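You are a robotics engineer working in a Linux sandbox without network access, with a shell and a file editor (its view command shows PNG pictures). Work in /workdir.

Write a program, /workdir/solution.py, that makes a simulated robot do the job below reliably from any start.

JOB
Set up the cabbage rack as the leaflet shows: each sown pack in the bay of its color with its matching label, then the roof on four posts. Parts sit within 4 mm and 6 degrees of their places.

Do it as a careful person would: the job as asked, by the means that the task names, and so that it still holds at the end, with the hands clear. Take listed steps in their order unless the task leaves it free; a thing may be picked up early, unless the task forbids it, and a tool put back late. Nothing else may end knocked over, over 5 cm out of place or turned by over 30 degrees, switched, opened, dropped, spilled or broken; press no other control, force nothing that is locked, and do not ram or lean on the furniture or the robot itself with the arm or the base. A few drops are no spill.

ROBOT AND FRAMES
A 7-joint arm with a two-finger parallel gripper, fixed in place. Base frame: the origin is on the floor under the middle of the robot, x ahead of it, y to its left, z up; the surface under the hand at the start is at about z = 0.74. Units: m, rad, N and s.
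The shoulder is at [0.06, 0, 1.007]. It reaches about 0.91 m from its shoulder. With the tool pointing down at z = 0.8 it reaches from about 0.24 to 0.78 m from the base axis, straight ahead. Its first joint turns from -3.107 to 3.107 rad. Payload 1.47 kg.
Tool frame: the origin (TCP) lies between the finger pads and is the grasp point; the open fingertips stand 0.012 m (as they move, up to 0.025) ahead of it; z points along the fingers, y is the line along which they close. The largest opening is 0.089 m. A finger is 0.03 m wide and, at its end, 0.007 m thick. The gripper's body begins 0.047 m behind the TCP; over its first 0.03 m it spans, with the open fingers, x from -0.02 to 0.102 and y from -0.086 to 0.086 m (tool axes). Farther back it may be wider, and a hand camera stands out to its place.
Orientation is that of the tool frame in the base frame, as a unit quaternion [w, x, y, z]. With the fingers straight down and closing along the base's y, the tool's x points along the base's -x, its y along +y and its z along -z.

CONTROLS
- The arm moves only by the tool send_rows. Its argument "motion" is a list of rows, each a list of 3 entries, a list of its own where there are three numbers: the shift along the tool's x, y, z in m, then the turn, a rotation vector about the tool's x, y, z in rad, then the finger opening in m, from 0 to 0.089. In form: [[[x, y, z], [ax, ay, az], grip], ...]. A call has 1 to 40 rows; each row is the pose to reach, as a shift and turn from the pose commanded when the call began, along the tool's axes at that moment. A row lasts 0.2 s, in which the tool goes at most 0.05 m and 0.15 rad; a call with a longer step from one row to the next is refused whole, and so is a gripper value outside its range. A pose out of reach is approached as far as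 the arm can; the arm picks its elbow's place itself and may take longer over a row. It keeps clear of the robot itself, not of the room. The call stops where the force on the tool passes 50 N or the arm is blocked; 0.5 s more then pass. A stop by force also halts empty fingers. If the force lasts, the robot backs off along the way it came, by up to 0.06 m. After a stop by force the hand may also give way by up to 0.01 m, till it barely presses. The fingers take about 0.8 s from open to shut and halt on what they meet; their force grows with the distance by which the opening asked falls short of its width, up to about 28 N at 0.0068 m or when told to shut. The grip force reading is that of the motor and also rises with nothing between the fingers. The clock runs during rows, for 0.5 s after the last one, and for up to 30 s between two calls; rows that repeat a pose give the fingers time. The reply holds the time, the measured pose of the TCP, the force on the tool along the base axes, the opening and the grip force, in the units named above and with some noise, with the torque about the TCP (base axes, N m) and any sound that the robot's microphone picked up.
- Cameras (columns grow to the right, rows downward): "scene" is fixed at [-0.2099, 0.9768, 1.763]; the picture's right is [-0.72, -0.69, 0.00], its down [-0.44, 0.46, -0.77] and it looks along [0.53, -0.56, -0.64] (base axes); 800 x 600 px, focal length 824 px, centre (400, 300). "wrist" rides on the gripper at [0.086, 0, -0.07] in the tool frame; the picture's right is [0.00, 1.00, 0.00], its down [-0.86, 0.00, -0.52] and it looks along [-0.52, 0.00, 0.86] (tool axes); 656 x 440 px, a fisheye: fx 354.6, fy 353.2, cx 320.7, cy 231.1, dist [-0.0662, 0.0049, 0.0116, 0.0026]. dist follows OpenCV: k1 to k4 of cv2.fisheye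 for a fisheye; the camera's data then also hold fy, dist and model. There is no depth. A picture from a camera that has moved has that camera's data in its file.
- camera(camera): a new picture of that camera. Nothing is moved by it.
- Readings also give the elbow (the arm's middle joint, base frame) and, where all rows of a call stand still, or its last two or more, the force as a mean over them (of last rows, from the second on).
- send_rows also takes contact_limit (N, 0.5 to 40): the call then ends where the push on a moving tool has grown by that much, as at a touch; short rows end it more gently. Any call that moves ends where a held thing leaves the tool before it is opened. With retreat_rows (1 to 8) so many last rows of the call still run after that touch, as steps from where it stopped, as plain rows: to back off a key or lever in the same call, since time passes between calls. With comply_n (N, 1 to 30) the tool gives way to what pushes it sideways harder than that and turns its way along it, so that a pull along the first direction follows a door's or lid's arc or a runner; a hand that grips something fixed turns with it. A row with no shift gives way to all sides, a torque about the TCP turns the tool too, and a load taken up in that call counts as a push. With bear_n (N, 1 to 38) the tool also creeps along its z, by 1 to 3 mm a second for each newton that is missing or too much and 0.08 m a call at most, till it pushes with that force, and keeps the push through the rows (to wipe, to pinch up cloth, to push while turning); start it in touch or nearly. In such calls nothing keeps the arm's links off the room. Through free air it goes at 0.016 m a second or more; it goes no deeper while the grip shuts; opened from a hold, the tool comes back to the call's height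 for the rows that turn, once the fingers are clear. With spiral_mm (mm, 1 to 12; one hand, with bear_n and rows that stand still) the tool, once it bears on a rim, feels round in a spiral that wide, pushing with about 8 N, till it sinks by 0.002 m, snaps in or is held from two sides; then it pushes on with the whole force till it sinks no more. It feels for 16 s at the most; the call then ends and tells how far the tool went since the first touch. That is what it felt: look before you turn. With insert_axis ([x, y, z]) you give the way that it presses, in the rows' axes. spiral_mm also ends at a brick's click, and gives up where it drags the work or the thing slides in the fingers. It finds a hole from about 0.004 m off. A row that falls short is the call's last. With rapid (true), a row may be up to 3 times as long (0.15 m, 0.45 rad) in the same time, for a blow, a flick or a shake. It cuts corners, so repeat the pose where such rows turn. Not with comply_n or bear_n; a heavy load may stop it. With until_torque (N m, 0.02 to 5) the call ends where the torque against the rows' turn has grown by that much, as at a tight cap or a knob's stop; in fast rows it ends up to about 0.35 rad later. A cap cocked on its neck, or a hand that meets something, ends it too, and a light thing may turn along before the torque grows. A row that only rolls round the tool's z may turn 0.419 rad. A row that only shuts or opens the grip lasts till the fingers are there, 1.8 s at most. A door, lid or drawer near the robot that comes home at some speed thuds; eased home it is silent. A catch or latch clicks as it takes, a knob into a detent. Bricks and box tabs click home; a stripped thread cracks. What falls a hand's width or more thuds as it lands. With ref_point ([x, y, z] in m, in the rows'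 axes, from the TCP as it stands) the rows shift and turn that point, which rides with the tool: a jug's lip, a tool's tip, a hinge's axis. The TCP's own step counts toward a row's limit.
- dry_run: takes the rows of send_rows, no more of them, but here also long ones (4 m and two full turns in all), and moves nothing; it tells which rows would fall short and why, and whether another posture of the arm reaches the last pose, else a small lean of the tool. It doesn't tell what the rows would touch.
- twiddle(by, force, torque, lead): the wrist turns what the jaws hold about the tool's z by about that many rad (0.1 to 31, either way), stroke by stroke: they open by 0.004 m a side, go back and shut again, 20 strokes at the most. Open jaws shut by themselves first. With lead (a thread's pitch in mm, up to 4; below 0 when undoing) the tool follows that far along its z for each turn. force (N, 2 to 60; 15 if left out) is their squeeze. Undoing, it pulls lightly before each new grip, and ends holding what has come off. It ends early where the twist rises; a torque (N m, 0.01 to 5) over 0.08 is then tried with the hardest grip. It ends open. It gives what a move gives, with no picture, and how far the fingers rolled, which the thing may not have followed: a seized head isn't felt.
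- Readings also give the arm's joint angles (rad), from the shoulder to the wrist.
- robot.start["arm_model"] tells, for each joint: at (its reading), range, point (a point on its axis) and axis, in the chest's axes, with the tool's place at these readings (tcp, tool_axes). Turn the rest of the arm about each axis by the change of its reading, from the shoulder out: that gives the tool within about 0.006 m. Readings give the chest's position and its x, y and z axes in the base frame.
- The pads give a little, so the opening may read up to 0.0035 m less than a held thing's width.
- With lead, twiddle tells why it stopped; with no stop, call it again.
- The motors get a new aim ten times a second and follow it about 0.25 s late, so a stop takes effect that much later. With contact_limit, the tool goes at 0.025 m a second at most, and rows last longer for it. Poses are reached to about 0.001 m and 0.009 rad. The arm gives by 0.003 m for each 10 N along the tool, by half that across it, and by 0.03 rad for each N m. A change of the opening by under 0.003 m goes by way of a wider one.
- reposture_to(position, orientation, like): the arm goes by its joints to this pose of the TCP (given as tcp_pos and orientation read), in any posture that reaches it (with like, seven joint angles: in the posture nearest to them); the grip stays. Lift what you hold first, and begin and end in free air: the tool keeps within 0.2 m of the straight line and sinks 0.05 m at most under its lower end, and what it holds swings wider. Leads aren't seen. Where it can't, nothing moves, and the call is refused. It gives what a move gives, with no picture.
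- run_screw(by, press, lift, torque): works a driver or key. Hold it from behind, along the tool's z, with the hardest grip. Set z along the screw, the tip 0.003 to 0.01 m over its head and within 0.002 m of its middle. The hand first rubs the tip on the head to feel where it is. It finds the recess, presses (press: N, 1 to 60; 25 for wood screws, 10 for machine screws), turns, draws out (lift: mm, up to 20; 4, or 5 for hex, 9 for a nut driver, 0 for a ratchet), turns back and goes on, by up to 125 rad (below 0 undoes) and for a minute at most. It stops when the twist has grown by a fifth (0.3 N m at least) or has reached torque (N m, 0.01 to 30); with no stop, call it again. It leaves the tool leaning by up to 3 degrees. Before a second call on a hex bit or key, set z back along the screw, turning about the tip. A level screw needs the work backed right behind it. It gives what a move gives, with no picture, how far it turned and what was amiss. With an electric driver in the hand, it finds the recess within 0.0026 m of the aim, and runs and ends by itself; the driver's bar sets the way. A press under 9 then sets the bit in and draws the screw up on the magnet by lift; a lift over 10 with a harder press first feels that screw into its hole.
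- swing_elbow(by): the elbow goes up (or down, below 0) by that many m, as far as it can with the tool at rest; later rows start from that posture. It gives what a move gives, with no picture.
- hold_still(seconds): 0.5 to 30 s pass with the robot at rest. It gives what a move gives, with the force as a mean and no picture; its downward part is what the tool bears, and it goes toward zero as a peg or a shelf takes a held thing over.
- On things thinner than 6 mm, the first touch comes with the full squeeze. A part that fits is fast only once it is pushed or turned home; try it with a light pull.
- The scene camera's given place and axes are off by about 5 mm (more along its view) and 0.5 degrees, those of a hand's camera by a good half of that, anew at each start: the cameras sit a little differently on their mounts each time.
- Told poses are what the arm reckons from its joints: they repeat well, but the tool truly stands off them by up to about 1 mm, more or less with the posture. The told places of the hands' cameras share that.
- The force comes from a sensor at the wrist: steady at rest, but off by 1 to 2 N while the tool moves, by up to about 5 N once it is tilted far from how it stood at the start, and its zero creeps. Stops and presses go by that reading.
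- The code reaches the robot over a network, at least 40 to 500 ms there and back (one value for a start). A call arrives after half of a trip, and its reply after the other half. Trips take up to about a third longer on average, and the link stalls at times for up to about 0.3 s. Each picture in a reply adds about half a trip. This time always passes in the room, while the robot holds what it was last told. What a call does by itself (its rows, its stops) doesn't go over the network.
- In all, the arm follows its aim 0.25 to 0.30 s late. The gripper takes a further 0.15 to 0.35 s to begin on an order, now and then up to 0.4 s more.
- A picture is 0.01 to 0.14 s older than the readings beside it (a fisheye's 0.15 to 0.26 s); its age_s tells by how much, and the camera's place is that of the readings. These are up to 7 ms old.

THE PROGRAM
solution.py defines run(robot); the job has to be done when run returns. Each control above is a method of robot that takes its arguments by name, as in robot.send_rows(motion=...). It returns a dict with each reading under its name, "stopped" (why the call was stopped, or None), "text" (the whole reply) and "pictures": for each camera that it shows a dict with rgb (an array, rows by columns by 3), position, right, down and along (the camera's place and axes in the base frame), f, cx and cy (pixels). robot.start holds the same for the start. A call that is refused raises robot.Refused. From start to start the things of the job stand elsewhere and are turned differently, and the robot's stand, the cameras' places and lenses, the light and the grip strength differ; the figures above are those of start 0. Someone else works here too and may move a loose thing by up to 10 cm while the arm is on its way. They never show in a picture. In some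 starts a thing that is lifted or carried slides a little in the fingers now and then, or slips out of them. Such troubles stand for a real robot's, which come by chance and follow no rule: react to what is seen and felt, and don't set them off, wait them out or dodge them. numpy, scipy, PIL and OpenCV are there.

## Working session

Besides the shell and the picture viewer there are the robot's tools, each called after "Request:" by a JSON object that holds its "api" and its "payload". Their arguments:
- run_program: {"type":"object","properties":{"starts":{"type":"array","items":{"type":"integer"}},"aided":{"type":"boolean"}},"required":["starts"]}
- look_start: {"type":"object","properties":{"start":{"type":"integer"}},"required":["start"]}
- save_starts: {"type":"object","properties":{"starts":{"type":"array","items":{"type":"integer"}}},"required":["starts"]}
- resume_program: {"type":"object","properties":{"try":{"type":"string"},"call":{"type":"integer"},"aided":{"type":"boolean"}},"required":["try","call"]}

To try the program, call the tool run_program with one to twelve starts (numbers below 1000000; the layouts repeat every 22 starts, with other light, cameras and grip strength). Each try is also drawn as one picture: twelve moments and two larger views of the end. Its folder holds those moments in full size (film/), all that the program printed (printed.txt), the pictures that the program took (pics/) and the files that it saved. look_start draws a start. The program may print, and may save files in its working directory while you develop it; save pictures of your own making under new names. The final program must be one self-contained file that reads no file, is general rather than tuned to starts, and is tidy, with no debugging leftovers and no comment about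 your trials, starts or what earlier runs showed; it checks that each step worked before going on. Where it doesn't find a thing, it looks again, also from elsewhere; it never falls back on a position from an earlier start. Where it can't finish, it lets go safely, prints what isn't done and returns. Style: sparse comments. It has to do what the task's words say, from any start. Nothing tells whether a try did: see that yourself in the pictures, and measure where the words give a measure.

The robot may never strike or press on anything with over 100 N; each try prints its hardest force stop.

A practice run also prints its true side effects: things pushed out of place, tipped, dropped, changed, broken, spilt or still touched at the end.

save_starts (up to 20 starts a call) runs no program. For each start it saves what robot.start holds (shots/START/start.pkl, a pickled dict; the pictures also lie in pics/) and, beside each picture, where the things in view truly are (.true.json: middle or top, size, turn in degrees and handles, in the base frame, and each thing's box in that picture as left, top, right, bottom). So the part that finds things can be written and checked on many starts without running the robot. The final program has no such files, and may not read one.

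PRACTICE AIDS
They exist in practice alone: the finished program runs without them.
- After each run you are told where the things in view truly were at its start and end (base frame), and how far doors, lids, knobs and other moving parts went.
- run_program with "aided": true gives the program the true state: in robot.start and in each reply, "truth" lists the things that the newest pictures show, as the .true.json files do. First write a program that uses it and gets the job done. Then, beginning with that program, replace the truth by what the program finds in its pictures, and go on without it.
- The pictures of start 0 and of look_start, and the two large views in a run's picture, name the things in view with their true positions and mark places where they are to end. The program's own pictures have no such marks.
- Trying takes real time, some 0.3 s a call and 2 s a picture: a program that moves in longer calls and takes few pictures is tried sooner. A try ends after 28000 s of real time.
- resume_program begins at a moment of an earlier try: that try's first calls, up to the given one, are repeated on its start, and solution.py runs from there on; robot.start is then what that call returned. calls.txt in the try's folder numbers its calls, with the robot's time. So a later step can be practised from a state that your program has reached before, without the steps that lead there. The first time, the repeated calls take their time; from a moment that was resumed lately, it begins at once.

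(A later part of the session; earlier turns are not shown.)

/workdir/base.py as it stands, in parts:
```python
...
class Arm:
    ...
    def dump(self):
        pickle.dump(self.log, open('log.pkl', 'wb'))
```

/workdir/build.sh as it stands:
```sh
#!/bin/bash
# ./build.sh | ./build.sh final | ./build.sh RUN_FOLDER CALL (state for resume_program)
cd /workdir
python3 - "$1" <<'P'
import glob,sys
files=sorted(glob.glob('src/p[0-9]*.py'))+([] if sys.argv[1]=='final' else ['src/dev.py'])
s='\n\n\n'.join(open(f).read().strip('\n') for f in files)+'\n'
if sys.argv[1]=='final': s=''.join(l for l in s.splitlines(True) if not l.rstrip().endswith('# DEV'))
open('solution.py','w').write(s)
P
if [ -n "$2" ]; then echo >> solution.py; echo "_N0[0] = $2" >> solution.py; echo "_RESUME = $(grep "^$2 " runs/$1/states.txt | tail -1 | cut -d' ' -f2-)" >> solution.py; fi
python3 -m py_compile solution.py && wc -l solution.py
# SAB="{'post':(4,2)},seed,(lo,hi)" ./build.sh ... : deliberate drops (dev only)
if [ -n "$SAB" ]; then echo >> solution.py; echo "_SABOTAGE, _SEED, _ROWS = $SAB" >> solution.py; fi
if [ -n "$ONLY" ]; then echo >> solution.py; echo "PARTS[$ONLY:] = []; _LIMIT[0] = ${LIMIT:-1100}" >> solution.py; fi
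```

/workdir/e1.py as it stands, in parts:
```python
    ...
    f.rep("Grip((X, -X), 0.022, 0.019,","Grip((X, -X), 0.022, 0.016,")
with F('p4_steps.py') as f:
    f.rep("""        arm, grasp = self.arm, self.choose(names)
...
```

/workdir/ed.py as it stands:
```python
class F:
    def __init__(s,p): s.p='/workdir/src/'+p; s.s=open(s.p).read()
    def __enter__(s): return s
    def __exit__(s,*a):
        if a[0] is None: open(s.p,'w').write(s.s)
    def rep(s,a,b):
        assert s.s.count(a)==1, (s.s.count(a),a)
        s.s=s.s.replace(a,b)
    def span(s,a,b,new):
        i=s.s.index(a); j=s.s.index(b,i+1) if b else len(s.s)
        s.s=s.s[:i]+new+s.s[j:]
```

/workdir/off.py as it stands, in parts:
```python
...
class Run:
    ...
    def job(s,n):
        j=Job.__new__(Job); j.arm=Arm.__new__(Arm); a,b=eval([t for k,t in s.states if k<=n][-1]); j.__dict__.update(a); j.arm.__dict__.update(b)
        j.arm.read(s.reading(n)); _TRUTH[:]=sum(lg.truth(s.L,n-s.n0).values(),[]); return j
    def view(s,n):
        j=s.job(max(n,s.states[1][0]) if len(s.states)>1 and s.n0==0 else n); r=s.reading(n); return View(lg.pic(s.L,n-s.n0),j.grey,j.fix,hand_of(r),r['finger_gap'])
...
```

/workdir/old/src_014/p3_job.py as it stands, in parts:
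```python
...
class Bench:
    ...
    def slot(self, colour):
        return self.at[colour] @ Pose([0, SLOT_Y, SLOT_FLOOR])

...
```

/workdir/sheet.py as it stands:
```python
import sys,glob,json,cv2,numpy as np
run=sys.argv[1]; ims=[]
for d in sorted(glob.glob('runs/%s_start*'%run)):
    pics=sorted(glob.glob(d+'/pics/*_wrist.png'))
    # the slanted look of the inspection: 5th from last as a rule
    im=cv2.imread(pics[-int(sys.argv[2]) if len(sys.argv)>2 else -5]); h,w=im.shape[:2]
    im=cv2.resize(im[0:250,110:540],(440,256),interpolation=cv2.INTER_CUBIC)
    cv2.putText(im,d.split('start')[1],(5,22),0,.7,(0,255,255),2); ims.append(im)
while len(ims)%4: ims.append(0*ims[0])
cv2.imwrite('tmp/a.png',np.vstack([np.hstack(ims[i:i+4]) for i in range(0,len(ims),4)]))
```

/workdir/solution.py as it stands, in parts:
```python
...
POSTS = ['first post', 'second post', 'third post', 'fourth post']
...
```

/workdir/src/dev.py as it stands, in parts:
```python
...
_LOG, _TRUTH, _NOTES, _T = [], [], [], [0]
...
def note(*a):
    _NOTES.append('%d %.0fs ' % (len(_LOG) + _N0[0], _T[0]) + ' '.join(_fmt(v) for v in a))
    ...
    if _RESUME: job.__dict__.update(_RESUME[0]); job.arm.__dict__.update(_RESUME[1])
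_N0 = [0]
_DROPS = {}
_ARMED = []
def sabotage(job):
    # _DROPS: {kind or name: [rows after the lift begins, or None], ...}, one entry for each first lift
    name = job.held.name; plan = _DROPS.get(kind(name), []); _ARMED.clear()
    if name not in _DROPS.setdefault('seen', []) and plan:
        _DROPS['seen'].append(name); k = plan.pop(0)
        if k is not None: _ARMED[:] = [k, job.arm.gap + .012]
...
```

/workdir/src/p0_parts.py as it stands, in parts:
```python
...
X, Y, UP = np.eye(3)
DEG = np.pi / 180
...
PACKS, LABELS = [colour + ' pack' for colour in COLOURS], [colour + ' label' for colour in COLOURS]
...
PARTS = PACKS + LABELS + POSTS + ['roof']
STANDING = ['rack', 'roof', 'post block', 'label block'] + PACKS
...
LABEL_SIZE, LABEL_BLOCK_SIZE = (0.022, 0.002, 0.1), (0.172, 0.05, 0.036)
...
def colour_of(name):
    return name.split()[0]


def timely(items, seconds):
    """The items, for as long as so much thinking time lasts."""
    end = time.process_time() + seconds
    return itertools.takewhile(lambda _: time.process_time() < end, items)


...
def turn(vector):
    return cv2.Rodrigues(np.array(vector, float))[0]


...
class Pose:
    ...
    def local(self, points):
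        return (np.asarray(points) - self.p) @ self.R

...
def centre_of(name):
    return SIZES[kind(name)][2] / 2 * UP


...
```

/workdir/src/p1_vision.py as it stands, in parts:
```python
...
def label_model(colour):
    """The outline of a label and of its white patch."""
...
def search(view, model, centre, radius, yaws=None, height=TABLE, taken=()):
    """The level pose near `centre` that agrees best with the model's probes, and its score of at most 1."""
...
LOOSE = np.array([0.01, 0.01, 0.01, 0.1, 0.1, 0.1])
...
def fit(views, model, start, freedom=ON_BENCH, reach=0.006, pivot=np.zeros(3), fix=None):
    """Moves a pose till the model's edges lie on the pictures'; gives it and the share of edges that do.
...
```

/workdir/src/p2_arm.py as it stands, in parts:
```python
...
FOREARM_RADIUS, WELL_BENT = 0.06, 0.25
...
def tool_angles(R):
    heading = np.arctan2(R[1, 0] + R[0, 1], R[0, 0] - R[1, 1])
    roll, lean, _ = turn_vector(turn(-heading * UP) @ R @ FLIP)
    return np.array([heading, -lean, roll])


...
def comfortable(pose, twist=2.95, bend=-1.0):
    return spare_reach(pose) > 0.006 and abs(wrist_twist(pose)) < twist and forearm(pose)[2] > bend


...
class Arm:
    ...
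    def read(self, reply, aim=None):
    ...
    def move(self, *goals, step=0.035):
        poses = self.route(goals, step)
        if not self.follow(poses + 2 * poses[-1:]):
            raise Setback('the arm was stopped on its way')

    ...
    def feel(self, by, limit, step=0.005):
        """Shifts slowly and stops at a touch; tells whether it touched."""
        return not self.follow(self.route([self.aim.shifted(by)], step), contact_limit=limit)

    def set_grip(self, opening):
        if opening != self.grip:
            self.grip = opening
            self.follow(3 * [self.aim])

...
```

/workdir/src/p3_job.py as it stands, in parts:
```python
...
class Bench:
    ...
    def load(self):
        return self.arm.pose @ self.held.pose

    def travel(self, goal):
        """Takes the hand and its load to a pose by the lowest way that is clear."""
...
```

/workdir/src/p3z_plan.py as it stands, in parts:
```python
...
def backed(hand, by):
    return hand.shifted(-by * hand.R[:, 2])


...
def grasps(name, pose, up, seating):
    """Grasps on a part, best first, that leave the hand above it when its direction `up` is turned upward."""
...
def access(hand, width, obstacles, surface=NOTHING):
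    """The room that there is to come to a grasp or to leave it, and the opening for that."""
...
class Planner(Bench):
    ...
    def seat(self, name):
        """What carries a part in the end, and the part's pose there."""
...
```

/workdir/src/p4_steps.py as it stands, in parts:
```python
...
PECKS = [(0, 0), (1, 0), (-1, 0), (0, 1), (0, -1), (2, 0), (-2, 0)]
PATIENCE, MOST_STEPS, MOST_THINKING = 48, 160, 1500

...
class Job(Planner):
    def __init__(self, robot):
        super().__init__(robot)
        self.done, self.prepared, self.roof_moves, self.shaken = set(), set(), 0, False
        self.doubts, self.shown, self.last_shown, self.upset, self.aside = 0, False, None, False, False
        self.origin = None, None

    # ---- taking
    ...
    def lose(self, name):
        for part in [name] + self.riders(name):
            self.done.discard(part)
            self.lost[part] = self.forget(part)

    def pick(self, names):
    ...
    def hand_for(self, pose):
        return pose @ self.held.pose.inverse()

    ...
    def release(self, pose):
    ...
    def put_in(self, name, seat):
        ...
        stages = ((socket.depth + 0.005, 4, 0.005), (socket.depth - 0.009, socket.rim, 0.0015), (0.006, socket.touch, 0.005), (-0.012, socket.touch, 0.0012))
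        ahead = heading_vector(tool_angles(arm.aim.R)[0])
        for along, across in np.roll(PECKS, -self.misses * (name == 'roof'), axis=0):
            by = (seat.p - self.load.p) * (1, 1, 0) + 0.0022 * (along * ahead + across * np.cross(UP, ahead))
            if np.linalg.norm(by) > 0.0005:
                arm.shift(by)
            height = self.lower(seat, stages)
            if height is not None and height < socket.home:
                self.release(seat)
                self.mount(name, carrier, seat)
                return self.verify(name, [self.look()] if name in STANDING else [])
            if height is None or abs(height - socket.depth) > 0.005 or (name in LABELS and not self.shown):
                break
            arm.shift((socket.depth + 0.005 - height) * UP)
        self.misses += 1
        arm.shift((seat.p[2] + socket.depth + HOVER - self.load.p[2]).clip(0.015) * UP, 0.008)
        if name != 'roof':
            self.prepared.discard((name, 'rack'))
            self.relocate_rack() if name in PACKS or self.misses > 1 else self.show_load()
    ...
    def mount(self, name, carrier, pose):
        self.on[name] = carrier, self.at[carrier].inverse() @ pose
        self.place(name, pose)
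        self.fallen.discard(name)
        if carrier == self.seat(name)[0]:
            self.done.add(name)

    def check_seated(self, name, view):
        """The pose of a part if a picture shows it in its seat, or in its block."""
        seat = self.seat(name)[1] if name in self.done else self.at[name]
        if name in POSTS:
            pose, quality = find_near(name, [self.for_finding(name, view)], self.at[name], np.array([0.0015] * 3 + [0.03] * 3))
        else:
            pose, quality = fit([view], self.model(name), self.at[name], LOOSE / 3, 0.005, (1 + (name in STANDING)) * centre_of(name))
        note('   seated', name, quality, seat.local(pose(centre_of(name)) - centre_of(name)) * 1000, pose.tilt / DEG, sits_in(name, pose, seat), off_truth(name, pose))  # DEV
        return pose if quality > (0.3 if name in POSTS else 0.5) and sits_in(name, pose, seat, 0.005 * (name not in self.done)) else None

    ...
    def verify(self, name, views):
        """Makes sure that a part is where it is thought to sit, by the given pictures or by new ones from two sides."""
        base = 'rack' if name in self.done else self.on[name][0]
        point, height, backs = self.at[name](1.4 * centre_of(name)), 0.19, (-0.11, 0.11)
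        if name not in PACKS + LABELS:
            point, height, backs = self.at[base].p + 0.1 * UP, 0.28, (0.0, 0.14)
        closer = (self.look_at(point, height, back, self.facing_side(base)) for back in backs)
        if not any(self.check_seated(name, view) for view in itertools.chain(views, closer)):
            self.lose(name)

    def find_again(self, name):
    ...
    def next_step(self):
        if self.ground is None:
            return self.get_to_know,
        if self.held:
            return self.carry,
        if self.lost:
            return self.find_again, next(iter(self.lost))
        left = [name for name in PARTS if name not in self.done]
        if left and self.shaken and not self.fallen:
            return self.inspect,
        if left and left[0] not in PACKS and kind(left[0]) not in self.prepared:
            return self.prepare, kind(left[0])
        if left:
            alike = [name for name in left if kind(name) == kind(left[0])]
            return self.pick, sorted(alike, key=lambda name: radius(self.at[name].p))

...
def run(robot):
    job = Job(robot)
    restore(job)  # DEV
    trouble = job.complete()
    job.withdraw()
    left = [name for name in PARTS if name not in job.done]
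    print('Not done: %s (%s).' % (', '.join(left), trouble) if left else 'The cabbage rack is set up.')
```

```bash
cd /workdir; python sheet.py 046; for s in $(seq 178 189); do echo -n "$s hs[$(grep hold_still runs/046_start$s/calls.txt | cut -d' ' -f1 | tr '\n' ' ')] sc$(ls runs/046_start$s/pics | grep -c 'scene.png'); "; done; echo
cat > tend.py <<'E'
import sys,glob,pickle,numpy as np
rows={}
first=True
for d in sorted(sum((glob.glob('runs/%s_start*'%r) for r in sys.argv[1:]),[])):
    if 'set up' not in open(d+'/printed.txt').read(): continue
    start,L=pickle.load(open(d+'/log.pkl','rb')); last={}
    for _,_,r in L:
        t=r.get('truth')
        if t:
            for x in (t if isinstance(t,list) else t['things']): last[x['name']]=x
    if first: print(last['green stake label']); first=False
    def rel(a,b):
        y=np.radians(b['yaw']); R=np.array([[np.cos(y),-np.sin(y)],[np.sin(y),np.cos(y)]]); return (np.array(a['centre'])-b['centre'])[:2]@R*1000
    for k,c in enumerate(('green','red','yellow','blue','purple')):
        p,l,r=last[c+' cell pack'],last[c+' stake label'],last['rack base']
        rows.setdefault(c,[]).append([*(rel(p,r)-(58*(k-2),0)),(p['yaw']-r['yaw']+180)%360-180,*(rel(l,p)-(0,43.2)),*(rel(l,r)-(58*(k-2),43.2)),l['tilt']])
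np.set_printoptions(precision=1,suppress=True,linewidth=150)
print('pack x y yaw | label in pack x y | label in rack x y | tilt')
for c,a in rows.items():
    a=np.array(a); d=np.hypot(a[:,5],a[:,6])
    print(c,len(a),'mean',a.mean(0),'sd',a.std(0),'max pack %.1f inpack %.1f inrack %.1f, >3.5: %d >4: %d'%(np.hypot(a[:,0],a[:,1]).max(),np.hypot(a[:,3],a[:,4]).max(),d.max(),(d>3.5).sum(),(d>4).sum()))
E
python tend.py 034 035 040 042
```

```text
178 hs[47 ] sc1; 179 hs[99 ] sc1; 180 hs[] sc1; 181 hs[] sc1; 182 hs[] sc1; 183 hs[] sc1; 184 hs[] sc1; 185 hs[] sc1; 186 hs[] sc5; 187 hs[] sc1; 188 hs[47 86 131 ] sc1; 189 hs[] sc1; 
{'name': 'green stake label', 'centre': [0.59, 0.183, 0.822], 'size': [0.022, 0.002, 0.1], 'yaw': 85.0, 'tilt': 0, 'foot_top_z': [0.772, 0.872]}
pack x y yaw | label in pack x y | label in rack x y | tilt
green 41 mean [-0.1  0.3  0.1 -0.1 -0.1 -0.2  0.2  0.4] sd [0.9 1.1 0.6 1.1 0.6 2.2 1.2 1.2] max pack 2.9 inpack 2.9 inrack 3.7, >3.5: 4 >4: 0
red 41 mean [ 0.1  0.3  0.   0.1 -0.1  0.2  0.2  0.5] sd [1.1 1.  0.7 0.7 0.8 1.3 1.4 0.8] max pack 2.7 inpack 2.2 inrack 3.3, >3.5: 0 >4: 0
yellow 41 mean [-0.2  0.7  0.1 -0.3 -0.4 -0.5  0.3  0.7] sd [0.9 1.  0.5 0.7 0.9 1.5 1.4 0.8] max pack 3.0 inpack 2.3 inrack 3.9, >3.5: 1 >4: 0
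blue 41 mean [ 0.6  0.6 -0.   0.4 -0.3  1.   0.4  0.6] sd [0.9 1.2 0.5 0.9 0.8 1.5 1.4 1.4] max pack 3.6 inpack 4.2 inrack 4.0, >3.5: 3 >4: 0
purple 41 mean [ 0.2  0.7  0.1 -0.2 -0.1 -0.1  0.6  0.4] sd [1.  1.2 0.4 1.  0.7 1.7 1.5 0.7] max pack 3.2 inpack 2.3 inrack 4.2, >3.5: 2 >4: 2
```

View /workdir/tmp/a.png

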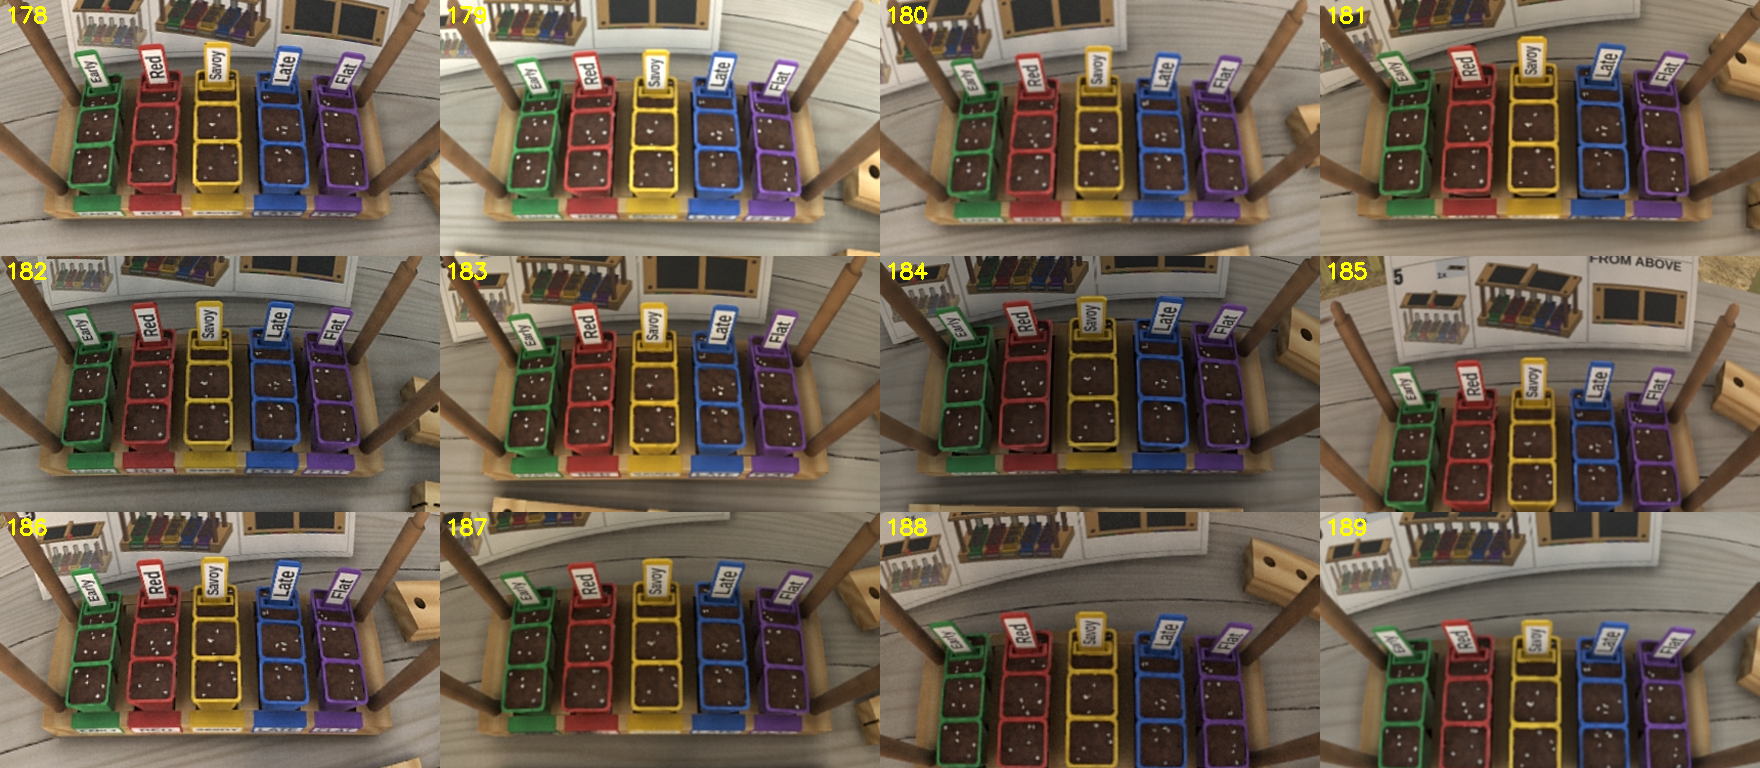

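```bash
cd /workdir && cat >> tend.py <<'E'
names=[d[5:] for d in sorted(sum((glob.glob('runs/%s_start*'%r) for r in sys.argv[1:]),[])) if 'set up' in open(d+'/printed.txt').read()]
print(np.unique(np.concatenate([np.array(a)[:,7] for a in rows.values()]),return_counts=True))
for c,a in rows.items():
    for n,r in zip(names,a):
        r=np.array(r)
        if r[7]>=3 or np.hypot(*r[5:7])>3.4 or np.hypot(*r[:2])>3: print(n,c,r)
E
python tend.py 034 035 040 042 | tail -n +8; grep -n -A32 'def pack_model' src/p0_parts.py | cut -c1-190; grep -n -A14 'def facets_of' src/p0_parts.py | cut -c1-190
```

```text
(array([0., 1., 2., 7., 8.]), array([148,  21,  34,   1,   1]))
035_start121 green [ 0.8 -0.   0.   2.7  1.   3.5  1.   7. ]
040_start142 green [-1.5  0.6  1.  -1.3  0.  -3.5  0.6  0. ]
040_start146 green [-1.5 -0.4  0.  -2.1  0.3 -3.6 -0.1  0. ]
040_start147 green [-0.7  1.5  1.  -1.4  0.6 -2.9  2.1  0. ]
034_start103 yellow [ 2.1  2.2  0.  -0.7 -0.8  1.3  1.4  0. ]
040_start142 yellow [-1.7  1.   0.  -2.   0.  -3.7  1.   0. ]
034_start113 blue [ 2.1  2.9  0.   0.5 -0.2  2.6  2.7  0. ]
042_start164 blue [ 0.5  2.2  1.  -3.7 -2.  -4.   0.2  8. ]
042_start165 blue [ 1.2 -1.9  0.   0.8 -1.1  2.  -3.   0. ]
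034_start104 purple [-1.  -1.   1.  -1.5 -0.1 -3.2 -1.2  0. ]
034_start113 purple [1.2 2.9 0.  0.5 0.8 1.7 3.7 0. ]
042_start155 purple [-2.4  2.1  0.  -1.2  0.1 -3.6  2.2  0. ]
```

```bash
cd /workdir; grep -n -E 'green label|held label|shown|lowered' runs/035_start121/notes.txt | sed -n '/plan green label/,/seated green label/p' | tail -12 | cut -c1-200;  grep 'seated green label' runs/035_start121/notes.txt | tail -1| cut -c1-200; echo; grep -n -E 'blue label|held label|shown|lowered' runs/042_start164/notes.txt | sed -n '/plan blue label 0/,/seated blue label/p' | tail -9 | cut -c1-200; grep 'seated blue label' runs/042_start164/notes.txt | tail -1| cut -c1-200; grep -n -i -B1 -A1 'slot' src/p0_parts.py | cut -c1-200 | tail -22; grep -n -A12 'def label_model' src/p*.py | cut -c1-200
```

```text
126:200 431s    plan green label 0 0.004 [0 -0 75] [-74.3 -0 0] 0.002 False
130:205 443s    gripped green label 0.002 [0 -0.1 0.1] [0.08 0.26 -0.5]
135:214 456s    shown 0.271 [1.54 2.97 -1.85 -6.05 6.55 -1.01] 0.537 [1.75 1.07 -15.6] [0.171 1.23 0.827] T[-2.2 0.4 16.1 y0.3 t0] T[-1.1 1.0 0.5 y-0.5 t0]
137:216 462s    held label 6.5 T[0.1 2.4 16.2 y0.5 t0]
138:220 472s    shown 0.905 [1.72 3.68 -3.62 -5.34 6.65 -5.86] 0.816 [0.187 -0.636 -16.3] [0.398 -1.58 0.248] T[3.0 -0.8 15.9 y-0.4 t0] T[1.9 0.8 -0.5 y-0.6 t0]!tilt2
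140:222 482s    held label -16 T[-0.0 0.8 0.0 y-0.8 t2]!tilt0
141:226 492s    shown 0.907 [1.68 3.64 -3.58 -5.36 6.69 -6.09] 0.733 [-3.57 0.688 -3.12] [0.408 -9.65 0.255] T[1.6 0.7 -0.6 y0.2 t2]!tilt0 T[-2.9 2.4 -4.4 y-0.0 t2]!tilt10
143:228 503s    held label -2 T[-0.4 -4.7 -3.2 y-0.4 t12]!tilt0
147:234 516s    lowered [0.355 2.08 -0.203] [0.3 0.1 0.1] 0.002
148:238 524s    seated green label 0.324 [1.7 0.0471 -0.328] 1.19 True T[0.6 3.0 -0.2 y0.9 t7]!tilt1
350 766s    seated green label 0.574 [5.56 0.139 -1.16] 2.42 True T[0.9 0.1 -1.1 y1.1 t7]!tilt2

213:373 812s    plan blue label 0 0.004 [-0 -0 75] [-11.9 0 0] 0.002 False
215:379 826s    gripped blue label 0.0022 [0.2 0.5 0] [0.813 0.254 0.4]
217:382 832s    held label 1 T[-1.2 2.3 0.7 y-0.3 t0]
221:387 843s    lowered [-0.357 0.132 -0.056] [0.5 0.4 0.4] 0.0022
222:391 851s    seated blue label 0.75 [0.713 0.866 0.417] 0.651 True T[0.3 1.5 0.7 y-0.6 t0]
590 1289s    seated blue label 0.25 [2.41 -1.11 -0.249] 0.865 True T[4.2 -3.8 -0.0 y-0.0 t8]!tilt1
23-
24:# Every part has its origin in the middle of its foot; the rack's +y is its back, a pack's +y its slot end.
25-RACK_SIZE, BAY_PITCH, RACK_FLOOR, BLOCK_FLOOR = (0.35, 0.15, 0.04), 0.058, 0.01, 0.006
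26-HOLES = [(-0.156, 0.052), (0.156, 0.052), (-0.156, -0.052), (0.156, -0.052)]
27:PACK_SIZE, CELL_PITCH, SLOT_Y, SLOT_FLOOR = (0.042, 0.124, 0.058), 0.041, 0.0432, 0.022
28-PACK_TAPER = 0.007
src/p1_vision.py:244:def label_model(colour):
src/p1_vision.py-245-    """The outline of a label and of its white patch."""
src/p1_vision.py-246-    model, rgb = Model(thickness=LABEL_SIZE[1]), paint_of(colour)
src/p1_vision.py-247-    on_grey, on_paint = unit(rgb - rgb.mean()), unit(1.4 - rgb)
src/p1_vision.py-248-    for sign in (-1, 1):
src/p1_vision.py-249-        model.edge(lattice(sign * 0.011, 0, span(0.014, 0.096, 0.003)), UP, sign * X, on_grey, ALWAYS)
src/p1_vision.py-250-        model.edge(lattice(sign * 0.009, 0, span(0.043, 0.091, 0.003)), UP, sign * X, on_paint, ALWAYS)
src/p1_vision.py-251-        model.edge(lattice(span(-0.007, 0.007, 0.001), 0, 0.067 + sign * 0.026), X, sign * UP, on_paint, ALWAYS)
src/p1_vision.py-252-        slant = unit(np.array([sign * 0.007, 0, 0.012]))
src/p1_vision.py-253-        model.edge(sign * 0.004 * X + np.outer(span(0.002, 0.012, 0.001), slant), slant, sign * np.cross(Y, slant), on_grey, ALWAYS)
src/p1_vision.py-254-    return model
src/p1_vision.py-255-
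src/p1_vision.py-256-
```

```bash
cd /workdir && python - <<'E'
import glob,re,numpy as np
A=[]
for f in glob.glob('runs/03[3-5]_start*/notes.txt')+glob.glob('runs/04[0-4]_start*/notes.txt'):
    for l in open(f):
        m=re.search(r'seated (\w+) label (\S+) \[(.*?)\] (\S+) (True|False) T\[(\S+) (\S+) (\S+) y(\S+) t(\d+)\]',l)
        if m and float(m[2])>.5 and int(m[10])<30: A.append((float(m[4]),int(m[10]),float(m[2]),f.split('/')[1],l.split()[0],m[1],m[3]))
a=np.array([x[:3] for x in A]); print(len(a))
for t in np.unique(a[:,1]): s=a[a[:,1]==t,0]; print('true',t,len(s),'measured mean %.1f max %.1f'%(s.mean(),s.max()), '>3:',(s>3).sum(),'>4:',(s>4).sum())
for x in A:
    if x[0]>3.5 or x[1]>2: print(x)
E
```

```text
477
true 0.0 284 measured mean 0.7 max 1.5 >3: 0 >4: 0
true 1.0 100 measured mean 1.0 max 3.0 >3: 1 >4: 0
true 2.0 90 measured mean 1.6 max 5.1 >3: 3 >4: 3
true 3.0 1 measured mean 0.3 max 0.3 >3: 0 >4: 0
true 7.0 2 measured mean 3.7 max 4.9 >3: 1 >4: 1
(4.48, 2, 0.667, '035_start116', '319', 'yellow', '-0.0202 2.36 1.77')
(4.94, 7, 0.537, '035_start121', '240', 'green', '4.78 1.3 0.978')
(2.42, 7, 0.574, '035_start121', '350', 'green', '5.56 0.139 -1.16')
(0.343, 3, 0.611, '034_start102', '164', 'red', '-1.18 -1.56 0.362')
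(5.11, 2, 0.676, '043_start163', '273', 'yellow', '-0.394 1.58 0.858')
(4.13, 2, 0.685, '042_start160', '497', 'yellow', '-0.284 2.27 1.12')
```

```bash
cd /workdir && grep -n -A42 '^def fit(' src/p1_vision.py | cut -d- -f2- | cut -c1-190; grep -n '^LOOSE\|^LEVEL_WAY' src/*.py; cat > tl3.py <<'E'
from off import *
import glob,re,pickle
out=[]
def leant(seat,sign): 
    corner=sign*0.004*X
    return seat@Pose(corner,turn(sign*7.5*DEG*Y))@Pose(-corner)
for d in sorted(sum((glob.glob('runs/%s*'%r) for r in sys.argv[2:]),[])):
    lines=[m for m in (re.search(r'^(\d+) .*seated (\w+ label) (\S+) \[(.*?)\] (\S+) (True|False) T\[(\S+) (\S+) (\S+) y(\S+) t(\d+)\]',l) for l in open(d+'/notes.txt')) if m]
    R=Run(d[5:])
    for m in lines:
        n,name=int(m[1]),m[2]
        if int(m[11])>30 or np.hypot(float(m[7]),float(m[8]))>12: continue
        try: j=R.job(n); v=R.view(n); seat=j.seat(name)[1]
        except Exception as e: continue
        model=label_model(colour_of(name))
        fits=[fit([v],model,s,LOOSE/3,.005,centre_of(name)) for s in (seat,leant(seat,-1),leant(seat,1))]
        out.append((d[5:],n,name,int(m[11]),float(m[3]),[(round(q,2),round(np.degrees(seat.R[:,0]@p.R[:,2]),1)) for p,q in fits]))
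pickle.dump(out,open(sys.argv[1],'wb')); print(len(out))
E
(timeout 500 python tl3.py tmp/l1.pkl 034_ 035_ & timeout 500 python tl3.py tmp/l2.pkl 040_ 042_; wait); python - <<'E'
import pickle,numpy as np
O=sum((pickle.load(open('/workdir/tmp/l%d.pkl'%k,'rb')) for k in (1,2)),[])
for r,n,name,t,q,f in O:
    b=max(f)
    if t>2 or (abs(b[1])>3 and b[0]>.35): print(r,n,name[:4],'true',t,q,[(float(a),float(c)) for a,c in f])
E
```

```text
364:def fit(views, model, start, freedom=ON_BENCH, reach=0.006, pivot=np.zeros(3), fix=None):
    """Moves a pose till the model's edges lie on the pictures'; gives it and the share of edges that do.

    `freedom` is the doubt in shift and turn along the part's own axes. A `fix` is improved in place."""
    doubt = freedom if fix is None else np.r_[freedom, MOUNT]
    x = np.zeros(6) if fix is None else np.r_[np.zeros(6), fix]

    def place(x):
        if fix is not None:
            for view in views:
                view.correct(x[6:])
        R = turn(x[3:6])
        return start @ Pose(x[:3] + pivot - R @ pivot, R)

    def misses(x, matches):
        pose = place(x)
        return np.concatenate([((view.project(pose(points)) * normal).sum(axis=1) - at)[found]
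                               for view, (points, normal, at, found) in zip(views, matches)])

    for width in (reach, reach, reach / 2, reach / 3, 0.001, 0.001):
        pose = place(x)
        matches = [find_edges(view, model, pose, width) for view in views]
        miss = misses(x, matches)
        if len(miss) < 12:
            return start, 0.0
        slope = np.array([(misses(x + 1e-5 * e, matches) - miss) / 1e-5 for e in np.eye(len(x))]).T
        change = np.zeros(len(x))
        for _ in range(6):
            left = miss + slope @ change
            weight = 1 / (1 + (left / max(0.4, 1.2 * np.median(abs(left)))) ** 2) ** 2
            change = -np.linalg.solve(slope.T * weight @ slope + np.diag(doubt ** -2.0), slope.T * weight @ miss + x / doubt ** 2)
        x = x + change
    miss = misses(x, matches)
    if fix is not None:
        fix[:] = x[6:]
    slack = max(1.0, 0.0005 * views[0].focal[0] / np.linalg.norm(views[0].camera.p - start(pivot + 0.04 * UP)))
    return place(x), (abs(miss) < slack).sum() / max(40, sum(len(m[0]) for m in matches))


src/p1_vision.py:360:LOOSE = np.array([0.01, 0.01, 0.01, 0.1, 0.1, 0.1])
232
223
034_start102 164 red  true 3 0.611 [(0.46, 0.4), (0.21, -6.1), (0.23, 6.6)]
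034_start112 301 gree true 0 0.704 [(0.53, 0.6), (0.24, -7.8), (0.53, 4.6)]
035_start121 238 gree true 7 0.324 [(0.24, 0.9), (0.16, -5.4), (0.5, 7.6)]
035_start121 240 gree true 7 0.537 [(0.5, 4.3), (0.27, -7.4), (0.52, 6.4)]
035_start121 350 gree true 7 0.407 [(0.32, 0.2), (0.29, -7.4), (0.6, 7.2)]
035_start121 350 gree true 7 0.574 [(0.32, 0.2), (0.29, -7.4), (0.6, 7.2)]
040_start146 352 gree true 0 0.787 [(0.4, -3.5), (0.5, -6.7), (0.35, 6.6)]
042_start155 363 yell true 0 0.671 [(0.48, -1.2), (0.54, -4.2), (0.3, 7.9)]
042_start164 586 blue true 8 0.389 [(0.3, -0.2), (0.63, -8.3), (0.22, 6.6)]
042_start164 586 blue true 8 0.454 [(0.3, -0.2), (0.63, -8.3), (0.22, 6.6)]
042_start164 588 blue true 8 0.407 [(0.27, -0.2), (0.53, -8.3), (0.22, 5.4)]
042_start164 590 blue true 8 0.25 [(0.2, 1.8), (0.51, -8.2), (0.28, 5.5)]
```

```bash
cd /workdir && cat > e.py <<'E'
from ed import F
with F('p4_steps.py') as f:
    f.rep("""        self.origin = None, None
""", """        self.origin, self.leaning, self.straightened = (None, None), set(), collections.Counter()
""")
    f.rep("""            self.done.discard(part)
""", """            self.done.discard(part)
            self.leaning.discard(part)
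""")
    f.rep("""            pose, quality = fit([view], self.model(name), self.at[name], LOOSE / 3, 0.005, (1 + (name in STANDING)) * centre_of(name))
""", """            starts = [self.at[name]] + [self.at[name] @ lean for lean in LEANS if name in LABELS]
            fits = [fit([view], self.model(name), start, LOOSE / 3, 0.005, (1 + (name in STANDING)) * centre_of(name)) for start in starts]
            pose, quality = max(fits, key=lambda found: found[1])
""")
    f.rep("""        if not any(self.check_seated(name, view) for view in itertools.chain(views, closer)):
            self.lose(name)
""", '''        pose = next(filter(None, (self.check_seated(name, view) for view in itertools.chain(views, closer))), None)
        self.leaning.discard(name)
        if pose is None:
            self.lose(name)
        elif name in LABELS and name in self.done and abs(pose.R[2, 0]) > 4 * DEG:
            self.leaning.add(name)

    def straighten(self, name):
        """Stands a label that leans in its slot upright, by closing the fingers lightly on its edges."""
        arm, obstacles = self.arm, self.obstacles(name)
        self.straightened[name] += 1
        hands = (grasp.hand for grasp in grasps(name, self.seat(name)[1], UP, True) if grasp.width == LABEL_SIZE[0])
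        for hand in timely(hands, 5):
            room, opening = access(hand, LABEL_SIZE[0] + 0.018, obstacles)
            if room > 0.002 and comfortable(hand, bend=WELL_BENT) and comfortable(backed(hand, 0.06)):
                note('   straighten', name, room, opening, self.at[name].local(hand.p) * 1000, tool_angles(hand.R) / DEG)  # DEV
                arm.set_grip(opening)
                self.travel(backed(hand, 0.06))
                if not arm.feel(hand.p - arm.aim.p, 3):
                    arm.set_grip(LABEL_SIZE[0] - 0.001)
                    note('   squeezed', arm.gap, arm.force)  # DEV
                    arm.set_grip(opening)
                arm.move(backed(hand, 0.06), step=0.012)
                break
        self.verify(name, [])
''')
    f.rep("""PATIENCE, MOST_STEPS""", """# A label either stands on its blunt tip or has tipped against one end of its slot.
LEANS = [Pose(0.025 * UP, turn(angle * DEG * Y)) @ Pose(-0.025 * UP) for angle in (-7.5, 7.5)]
PATIENCE, MOST_STEPS""")
    f.rep("""        left = [name for name in PARTS if name not in self.done]
        if left and self.shaken""", """        left = [name for name in PARTS if name not in self.done]
        for name in sorted(self.leaning):
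            if left and self.straightened[name] < 3:
                return self.straighten, name
        if left and self.shaken""")
    f.rep("""    left = [name for name in PARTS if name not in job.done]
    print('Not done: %s (%s).' % (', '.join(left), trouble) if left else 'The cabbage rack is set up.')""",
    """    left = [name for name in PARTS if name not in job.done] + ['the %s leans' % name for name in sorted(job.leaning)]
    print('Not done: %s. Last trouble: %s.' % (', '.join(left), trouble) if left else 'The cabbage rack is set up.')""")
E
python e.py; cat > ts.py <<'E'
from off import *
from off import _NOTES
import glob,re
class Done(Exception): pass
for d in sorted(glob.glob('runs/034_start*'))[::2]+['runs/040_start147']:
    R=Run(d[5:]); row=[]
    for what in ('post','roof'):
        n=int(re.search(r'(?m)^(\d+) \S+ STEP prepare '+what,open(d+'/notes.txt').read())[1]); j=R.job(n)
        j.straightened=collections.Counter(); j.arm.set_grip=lambda g:None
        def stop(*a): raise Done()
        j.travel=j.verify=stop
        for name in LABELS:
            _NOTES.clear()
            try: j.straighten(name)
            except Done: pass
            m=_NOTES and re.search(r'label (\S+) (\S+) \[\S+ \S+ (\S+)\] \[\S+ (\S+)',_NOTES[-1])
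            row.append('%s/%s/%s'%(m[2][2:],m[3],m[4]) if m else '-')
        row.append('|')
    print(d[9:],*row)
E
python ts.py
```

```text
start100 057/93/-0 057/93/-0 057/93/0 057/93/0 057/93/-0 | - 057/93/0 057/93/0 051/93/0 - |
start102 057/93/0 057/93/-0 057/93/-0 057/93/0 057/93/-0 | - 051/93/-0 057/93/-0 051/93/0 - |
start104 057/93/0 051/93/0 051/93/0 057/93/-0 057/93/-0 | - 051/93/-0 051/93/0 051/93/-0 - |
start106 057/93/-0 057/93/-0 057/93/0 057/93/0 057/93/-0 | - 057/93/-0 057/93/-0 051/93/-0 - |
start110 057/93/0 057/93/0 057/93/-0 057/93/-0 057/93/0 | - 051/93/0 057/93/-0 051/93/0 - |
start112 057/93/-0 057/93/0 057/93/0 051/93/0 051/93/0 | - 051/93/0 057/93/0 051/93/0 - |
start147 057/93/0 057/93/0 057/93/0 057/93/-0 057/93/-0 | - 057/93/0 057/93/-0 051/93/-0 - |
```

```bash
cd /workdir && cat > e.py <<'E'
from ed import F
with F('p4_steps.py') as f:
    f.rep("""                self.release(seat)
                self.mount(name, carrier, seat)
""", """                lean_it(self, name)  # DEV
                self.release(seat)
                self.mount(name, carrier, seat)
""")
with F('dev.py') as f:
    f.rep("""_N0 = [0]
""", """_N0 = [0]
_LEAN = []
def lean_it(job, name):
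    if name in POSTS and _LEAN: job.straightened.clear()if len(job.done) == 13 else 0
    if name in LABELS and _LEAN and name not in _LEAN:
        _LEAN.append(name); note('LEAN IT', name); job.arm.move(job.hand_for(job.load @ LEANS[(len(_LEAN) + int(job.at['rack'].p[0] * 1000)) % 2]))
        if name[0] in 'rb': job.straightened[name] = 3
""")
E
python e.py; ./build.sh && sed -i 's/^_LEAN = \[\]/_LEAN = [0]/' solution.py && grep -n '^_LEAN' solution.py
```

```text
2293 solution.py
2230:_LEAN = [0]
```

Request:
{"api": "run_program", "payload": {"starts": [190,191,192,193,194,195], "aided": true}}

```text
start 190: the program ran to its end; ended at 783 s after 409 calls; force stops 0; side effects: none; picture: runs/047_start190/film.png
truly, at the start (base frame, m): rack base middle [0.617, 0.144, 0.76], turned -102.0 degrees; green cell pack middle [0.726, 0.54, 0.769], turned -89.0 degrees; green stake label middle [0.404, -0.197, 0.796], turned -96.0 degrees; red cell pack middle [0.454, 0.385, 0.769], turned -89.0 degrees; red stake label middle [0.414, -0.102, 0.796], turned -96.0 degrees; yellow cell pack middle [0.508, 0.5, 0.769], turned 17.0 degrees; yellow stake label middle [0.401, -0.229, 0.796], turned -96.0 degrees; blue cell pack middle [0.637, 0.435, 0.769], turned 29.0 degrees; blue stake label middle [0.408, -0.134, 0.796], turned -96.0 degrees; purple cell pack middle [0.385, 0.508, 0.769], turned 149.0 degrees; purple stake label middle [0.405, -0.165, 0.796], turned -96.0 degrees; roof post middle [0.618, -0.105, 0.849], turned -113.0 degrees; roof post middle [0.6, -0.149, 0.849], turned -113.0 degrees; roof post middle [0.581, -0.193, 0.849], turned -113.0 degrees; roof post middle [0.562, -0.237, 0.849], turned -113.0 degrees;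 rack roof middle [0.416, 0.153, 0.757], turned -93.0 degrees
truly, at the end (base frame, m): rack base middle [0.617, 0.144, 0.76], turned -102.0 degrees; green cell pack middle [0.641, 0.259, 0.779], turned -101.0 degrees; green stake label middle [0.683, 0.254, 0.822], turned -102.0 degrees; red cell pack middle [0.628, 0.199, 0.779], turned -102.0 degrees; red stake label middle [0.668, 0.191, 0.822], turned -102.0 degrees; yellow cell pack middle [0.616, 0.144, 0.779], turned -101.0 degrees; yellow stake label middle [0.658, 0.135, 0.822], turned -101.0 degrees; blue cell pack middle [0.607, 0.088, 0.779], turned -102.0 degrees; blue stake label middle [0.648, 0.08, 0.822], turned -102.0 degrees; purple cell pack middle [0.594, 0.032, 0.779], turned -102.0 degrees; purple stake label middle [0.636, 0.025, 0.822], turned -102.0 degrees; roof post middle [0.534, 0.002, 0.853], turned -102.0 degrees; roof post middle [0.597, 0.307, 0.853], turned -87.0 degrees; roof post middle [0.636, -0.02, 0.853], turned -117.0 degrees; roof post middle [0.699, 0.286, 0.853], turned -88.0 degrees; rack roof middle [0.618, 0.144, 0.952], turned -102.0 degrees
Not done: the green label leans. Last trouble: None.

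start 191: the program ran to its end; ended at 674 s after 363 calls; force stops 0; side effects: none; picture: runs/047_start191/film.png
truly, at the start (base frame, m): rack base middle [0.437, 0.401, 0.76], turned -46.0 degrees; green cell pack middle [0.254, 0.587, 0.769], turned -62.0 degrees; green stake label middle [0.568, 0.069, 0.796], turned -68.0 degrees; red cell pack middle [0.13, 0.424, 0.769], turned 120.0 degrees; red stake label middle [0.531, 0.158, 0.796], turned -68.0 degrees; yellow cell pack middle [0.091, 0.619, 0.769], turned -13.0 degrees; yellow stake label middle [0.58, 0.04, 0.796], turned -68.0 degrees; blue cell pack middle [0.139, 0.8, 0.769], turned -68.0 degrees; blue stake label middle [0.541, 0.128, 0.796], turned -68.0 degrees; purple cell pack middle [0.044, 0.505, 0.769], turned -125.0 degrees; purple stake label middle [0.553, 0.098, 0.796], turned -68.0 degrees; roof post middle [0.617, 0.198, 0.849], turned -41.0 degrees; roof post middle [0.654, 0.166, 0.849], turned -41.0 degrees; roof post middle [0.69, 0.135, 0.849], turned -41.0 degrees; roof post middle [0.727, 0.104, 0.849], turned -41.0 degrees; rack roof middle [0.309, 0.273, 0.757], turned -51.0 degrees
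truly, at the end (base frame, m): rack base middle [0.437, 0.401, 0.76], turned -46.0 degrees; green cell pack middle [0.358, 0.485, 0.779], turned -46.0 degrees; green stake label middle [0.389, 0.516, 0.822], turned -46.0 degrees; red cell pack middle [0.397, 0.444, 0.779], turned -46.0 degrees; red stake label middle [0.426, 0.474, 0.822], turned -46.0 degrees; yellow cell pack middle [0.437, 0.402, 0.779], turned -45.0 degrees; yellow stake label middle [0.469, 0.433, 0.822], turned -45.0 degrees; blue cell pack middle [0.48, 0.359, 0.779], turned -46.0 degrees; blue stake label middle [0.51, 0.39, 0.822], turned -46.0 degrees; purple cell pack middle [0.519, 0.317, 0.779], turned -46.0 degrees; purple stake label middle [0.551, 0.347, 0.822], turned -46.0 degrees; roof post middle [0.366, 0.549, 0.853], turned 3.0 degrees; roof post middle [0.583, 0.325, 0.853], turned -28.0 degrees; roof post middle [0.291, 0.477, 0.853], turned -1.0 degrees; roof post middle [0.508, 0.253, 0.853], turned -16.0 degrees; rack roof middle [0.438, 0.402, 0.952], turned -46.0 degrees
The cabbage rack is set up.

start 192: the program ran to its end; ended at 711 s after 350 calls; force stops 0; side effects: none; picture: runs/047_start192/film.png
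truly, at the start (base frame, m): rack base middle [0.545, 0.187, 0.76], turned -89.0 degrees; green cell pack middle [0.508, 0.581, 0.769], turned -104.0 degrees; green stake label middle [0.348, -0.115, 0.796], turned -87.0 degrees; red cell pack middle [0.351, 0.437, 0.769], turned -100.0 degrees; red stake label middle [0.343, -0.019, 0.796], turned -87.0 degrees; yellow cell pack middle [0.54, 0.719, 0.769], turned -77.0 degrees; yellow stake label middle [0.349, -0.147, 0.796], turned -87.0 degrees; blue cell pack middle [0.591, 0.439, 0.769], turned -87.0 degrees; blue stake label middle [0.342, -0.051, 0.796], turned -87.0 degrees; purple cell pack middle [0.348, 0.605, 0.769], turned 26.0 degrees; purple stake label middle [0.344, -0.083, 0.796], turned -87.0 degrees; roof post middle [0.557, -0.05, 0.849], turned -83.0 degrees; roof post middle [0.563, -0.098, 0.849], turned -83.0 degrees; roof post middle [0.568, -0.146, 0.849], turned -83.0 degrees; roof post middle [0.574, -0.193, 0.849], turned -83.0 degrees; rack roof middle [0.363, 0.203, 0.757], turned -85.0 degrees
truly, at the end (base frame, m): rack base middle [0.545, 0.187, 0.76], turned -89.0 degrees; green cell pack middle [0.544, 0.305, 0.779], turned -89.0 degrees; red cell pack middle [0.545, 0.247, 0.779], turned -89.0 degrees; yellow cell pack middle [0.546, 0.187, 0.779], turned -88.0 degrees; blue cell pack middle [0.546, 0.129, 0.779], turned -89.0 degrees; purple cell pack middle [0.547, 0.073, 0.779], turned -89.0 degrees; purple stake label middle [0.589, 0.073, 0.822], turned -89.0 degrees; roof post middle [0.594, 0.344, 0.853], turned -28.0 degrees; roof post middle [0.599, 0.032, 0.853], turned -58.0 degrees; roof post middle [0.49, 0.343, 0.853], turned -29.0 degrees; roof post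 middle [0.495, 0.031, 0.853], turned -59.0 degrees; rack roof middle [0.546, 0.188, 0.952], turned -89.0 degrees; leaflet middle [0.788, 0.108, 0.873], turned -84.0 degrees
The cabbage rack is set up.

start 193: the program ran to its end; ended at 664 s after 369 calls; force stops 0; side effects: none; picture: runs/047_start193/film.png
truly, at the start (base frame, m): rack base middle [0.662, 0.159, 0.76], turned -92.0 degrees; green cell pack middle [0.694, 0.498, 0.769], turned -88.0 degrees; green stake label middle [0.579, -0.163, 0.796], turned -90.0 degrees; red cell pack middle [0.433, 0.384, 0.769], turned -87.0 degrees; red stake label middle [0.58, -0.067, 0.796], turned -90.0 degrees; yellow cell pack middle [0.596, 0.609, 0.769], turned -109.0 degrees; yellow stake label middle [0.579, -0.195, 0.796], turned -90.0 degrees; blue cell pack middle [0.722, 0.417, 0.769], turned -110.0 degrees; blue stake label middle [0.577, -0.099, 0.796], turned -90.0 degrees; purple cell pack middle [0.457, 0.503, 0.769], turned -137.0 degrees; purple stake label middle [0.577, -0.131, 0.796], turned -90.0 degrees; roof post middle [0.671, -0.107, 0.849], turned -74.0 degrees; roof post middle [0.684, -0.153, 0.849], turned -74.0 degrees; roof post middle [0.698, -0.199, 0.849], turned -74.0 degrees; roof post middle [0.711, -0.245, 0.849], turned -74.0 degrees; rack roof middle [0.461, 0.165, 0.757], turned -92.0 degrees
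truly, at the end (base frame, m): rack base middle [0.662, 0.159, 0.76], turned -92.0 degrees; green cell pack middle [0.668, 0.274, 0.779], turned -91.0 degrees; green stake label middle [0.711, 0.273, 0.822], turned 88.0 degrees; red cell pack middle [0.665, 0.217, 0.779], turned -91.0 degrees; yellow cell pack middle [0.662, 0.159, 0.779], turned -92.0 degrees; blue cell pack middle [0.661, 0.101, 0.779], turned -92.0 degrees; purple cell pack middle [0.659, 0.044, 0.779], turned -91.0 degrees; roof post middle [0.719, 0.313, 0.853], turned -32.0 degrees; roof post middle [0.708, 0.001, 0.853], turned -61.0 degrees; roof post middle [0.615, 0.317, 0.853], turned -32.0 degrees; roof post middle [0.604, 0.005, 0.853], turned -62.0 degrees; rack roof middle [0.662, 0.159, 0.952], turned -92.0 degrees
The cabbage rack is set up.

start 194: the program ran to its end; ended at 746 s after 375 calls; force stops 0; side effects: none; picture: runs/047_start194/film.png
truly, at the start (base frame, m): rack base middle [0.609, 0.192, 0.76], turned -77.0 degrees; green cell pack middle [0.664, 0.538, 0.769], turned -79.0 degrees; green stake label middle [0.436, -0.145, 0.796], turned -92.0 degrees; red cell pack middle [0.41, 0.422, 0.769], turned -60.0 degrees; red stake label middle [0.44, -0.049, 0.796], turned -92.0 degrees; yellow cell pack middle [0.51, 0.644, 0.769], turned -31.0 degrees; yellow stake label middle [0.435, -0.177, 0.796], turned -92.0 degrees; blue cell pack middle [0.613, 0.459, 0.769], turned -80.0 degrees; blue stake label middle [0.436, -0.081, 0.796], turned -92.0 degrees; purple cell pack middle [0.407, 0.563, 0.769], turned 171.0 degrees; purple stake label middle [0.435, -0.113, 0.796], turned -92.0 degrees; roof post middle [0.633, -0.09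, 0.849], turned -113.0 degrees; roof post middle [0.614, -0.134, 0.849], turned -113.0 degrees; roof post middle [0.595, -0.178, 0.849], turned -113.0 degrees; roof post middle [0.576, -0.222, 0.849], turned -113.0 degrees; rack roof middle [0.398, 0.178, 0.757], turned -88.0 degrees
truly, at the end (base frame, m): rack base middle [0.609, 0.192, 0.76], turned -77.0 degrees; green cell pack middle [0.582, 0.306, 0.779], turned -77.0 degrees; green stake label middle [0.624, 0.316, 0.822], turned -77.0 degrees; red cell pack middle [0.596, 0.249, 0.779], turned -76.0 degrees; red stake label middle [0.639, 0.26, 0.822], turned -76.0 degrees; yellow cell pack middle [0.611, 0.193, 0.779], turned -76.0 degrees; yellow stake label middle [0.653, 0.202, 0.822], turned -76.0 degrees; blue cell pack middle [0.624, 0.134, 0.779], turned -77.0 degrees; purple cell pack middle [0.636, 0.08, 0.779], turned -76.0 degrees; roof post middle [0.594, 0.028, 0.853], turned -107.0 degrees; roof post middle [0.523, 0.332, 0.853], turned -77.0 degrees; roof post middle [0.695, 0.051, 0.853], turned -107.0 degrees; roof post middle [0.625, 0.355, 0.853], turned -78.0 degrees; rack roof middle [0.61, 0.192, 0.952], turned -77.0 degrees; leaflet middle [0.856, 0.204, 0.873], turned -93.0 degrees
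The cabbage rack is set up.

start 195: the program ran to its end; ended at 756 s after 341 calls; force stops 0; side effects: none; picture: runs/047_start195/film.png
truly, at the start (base frame, m): rack base middle [0.612, 0.099, 0.76], turned -90.0 degrees; green cell pack middle [0.61, 0.408, 0.769], turned -97.0 degrees; green stake label middle [0.493, -0.27, 0.796], turned -91.0 degrees; red cell pack middle [0.452, 0.329, 0.769], turned 74.0 degrees; red stake label middle [0.494, -0.174, 0.796], turned -91.0 degrees; yellow cell pack middle [0.593, 0.54, 0.769], turned 114.0 degrees; yellow stake label middle [0.492, -0.302, 0.796], turned -91.0 degrees; blue cell pack middle [0.597, 0.342, 0.769], turned 91.0 degrees; blue stake label middle [0.491, -0.206, 0.796], turned -91.0 degrees; purple cell pack middle [0.414, 0.505, 0.769], turned 11.0 degrees; purple stake label middle [0.491, -0.238, 0.796], turned -91.0 degrees; roof post middle [0.619, -0.201, 0.849], turned -104.0 degrees; roof post middle [0.607, -0.247, 0.849], turned -104.0 degrees; roof post middle [0.596, -0.294, 0.849], turned -104.0 degrees; roof post middle [0.584, -0.34, 0.849], turned -104.0 degrees; rack roof middle [0.431, 0.087, 0.757], turned -94.0 degrees
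truly, at the end (base frame, m): rack base middle [0.612, 0.099, 0.76], turned -90.0 degrees; green cell pack middle [0.613, 0.214, 0.779], turned -91.0 degrees; green stake label middle [0.657, 0.214, 0.822], turned -89.0 degrees; red cell pack middle [0.613, 0.159, 0.779], turned -90.0 degrees; yellow cell pack middle [0.611, 0.101, 0.779], turned -90.0 degrees; blue cell pack middle [0.612, 0.04, 0.779], turned -91.0 degrees; purple cell pack middle [0.611, -0.017, 0.779], turned -90.0 degrees; roof post middle [0.664, 0.255, 0.853], turned -44.0 degrees; roof post middle [0.663, -0.057, 0.853], turned -75.0 degrees; roof post middle [0.56, 0.255, 0.853], turned -30.0 degrees; roof post middle [0.559, -0.057, 0.853], turned -75.0 degrees; rack roof middle [0.613, 0.1, 0.952], turned -90.0 degrees; leaflet middle [0.828, 0.184, 0.873], turned -95.0 degrees
The cabbage rack is set up.
```

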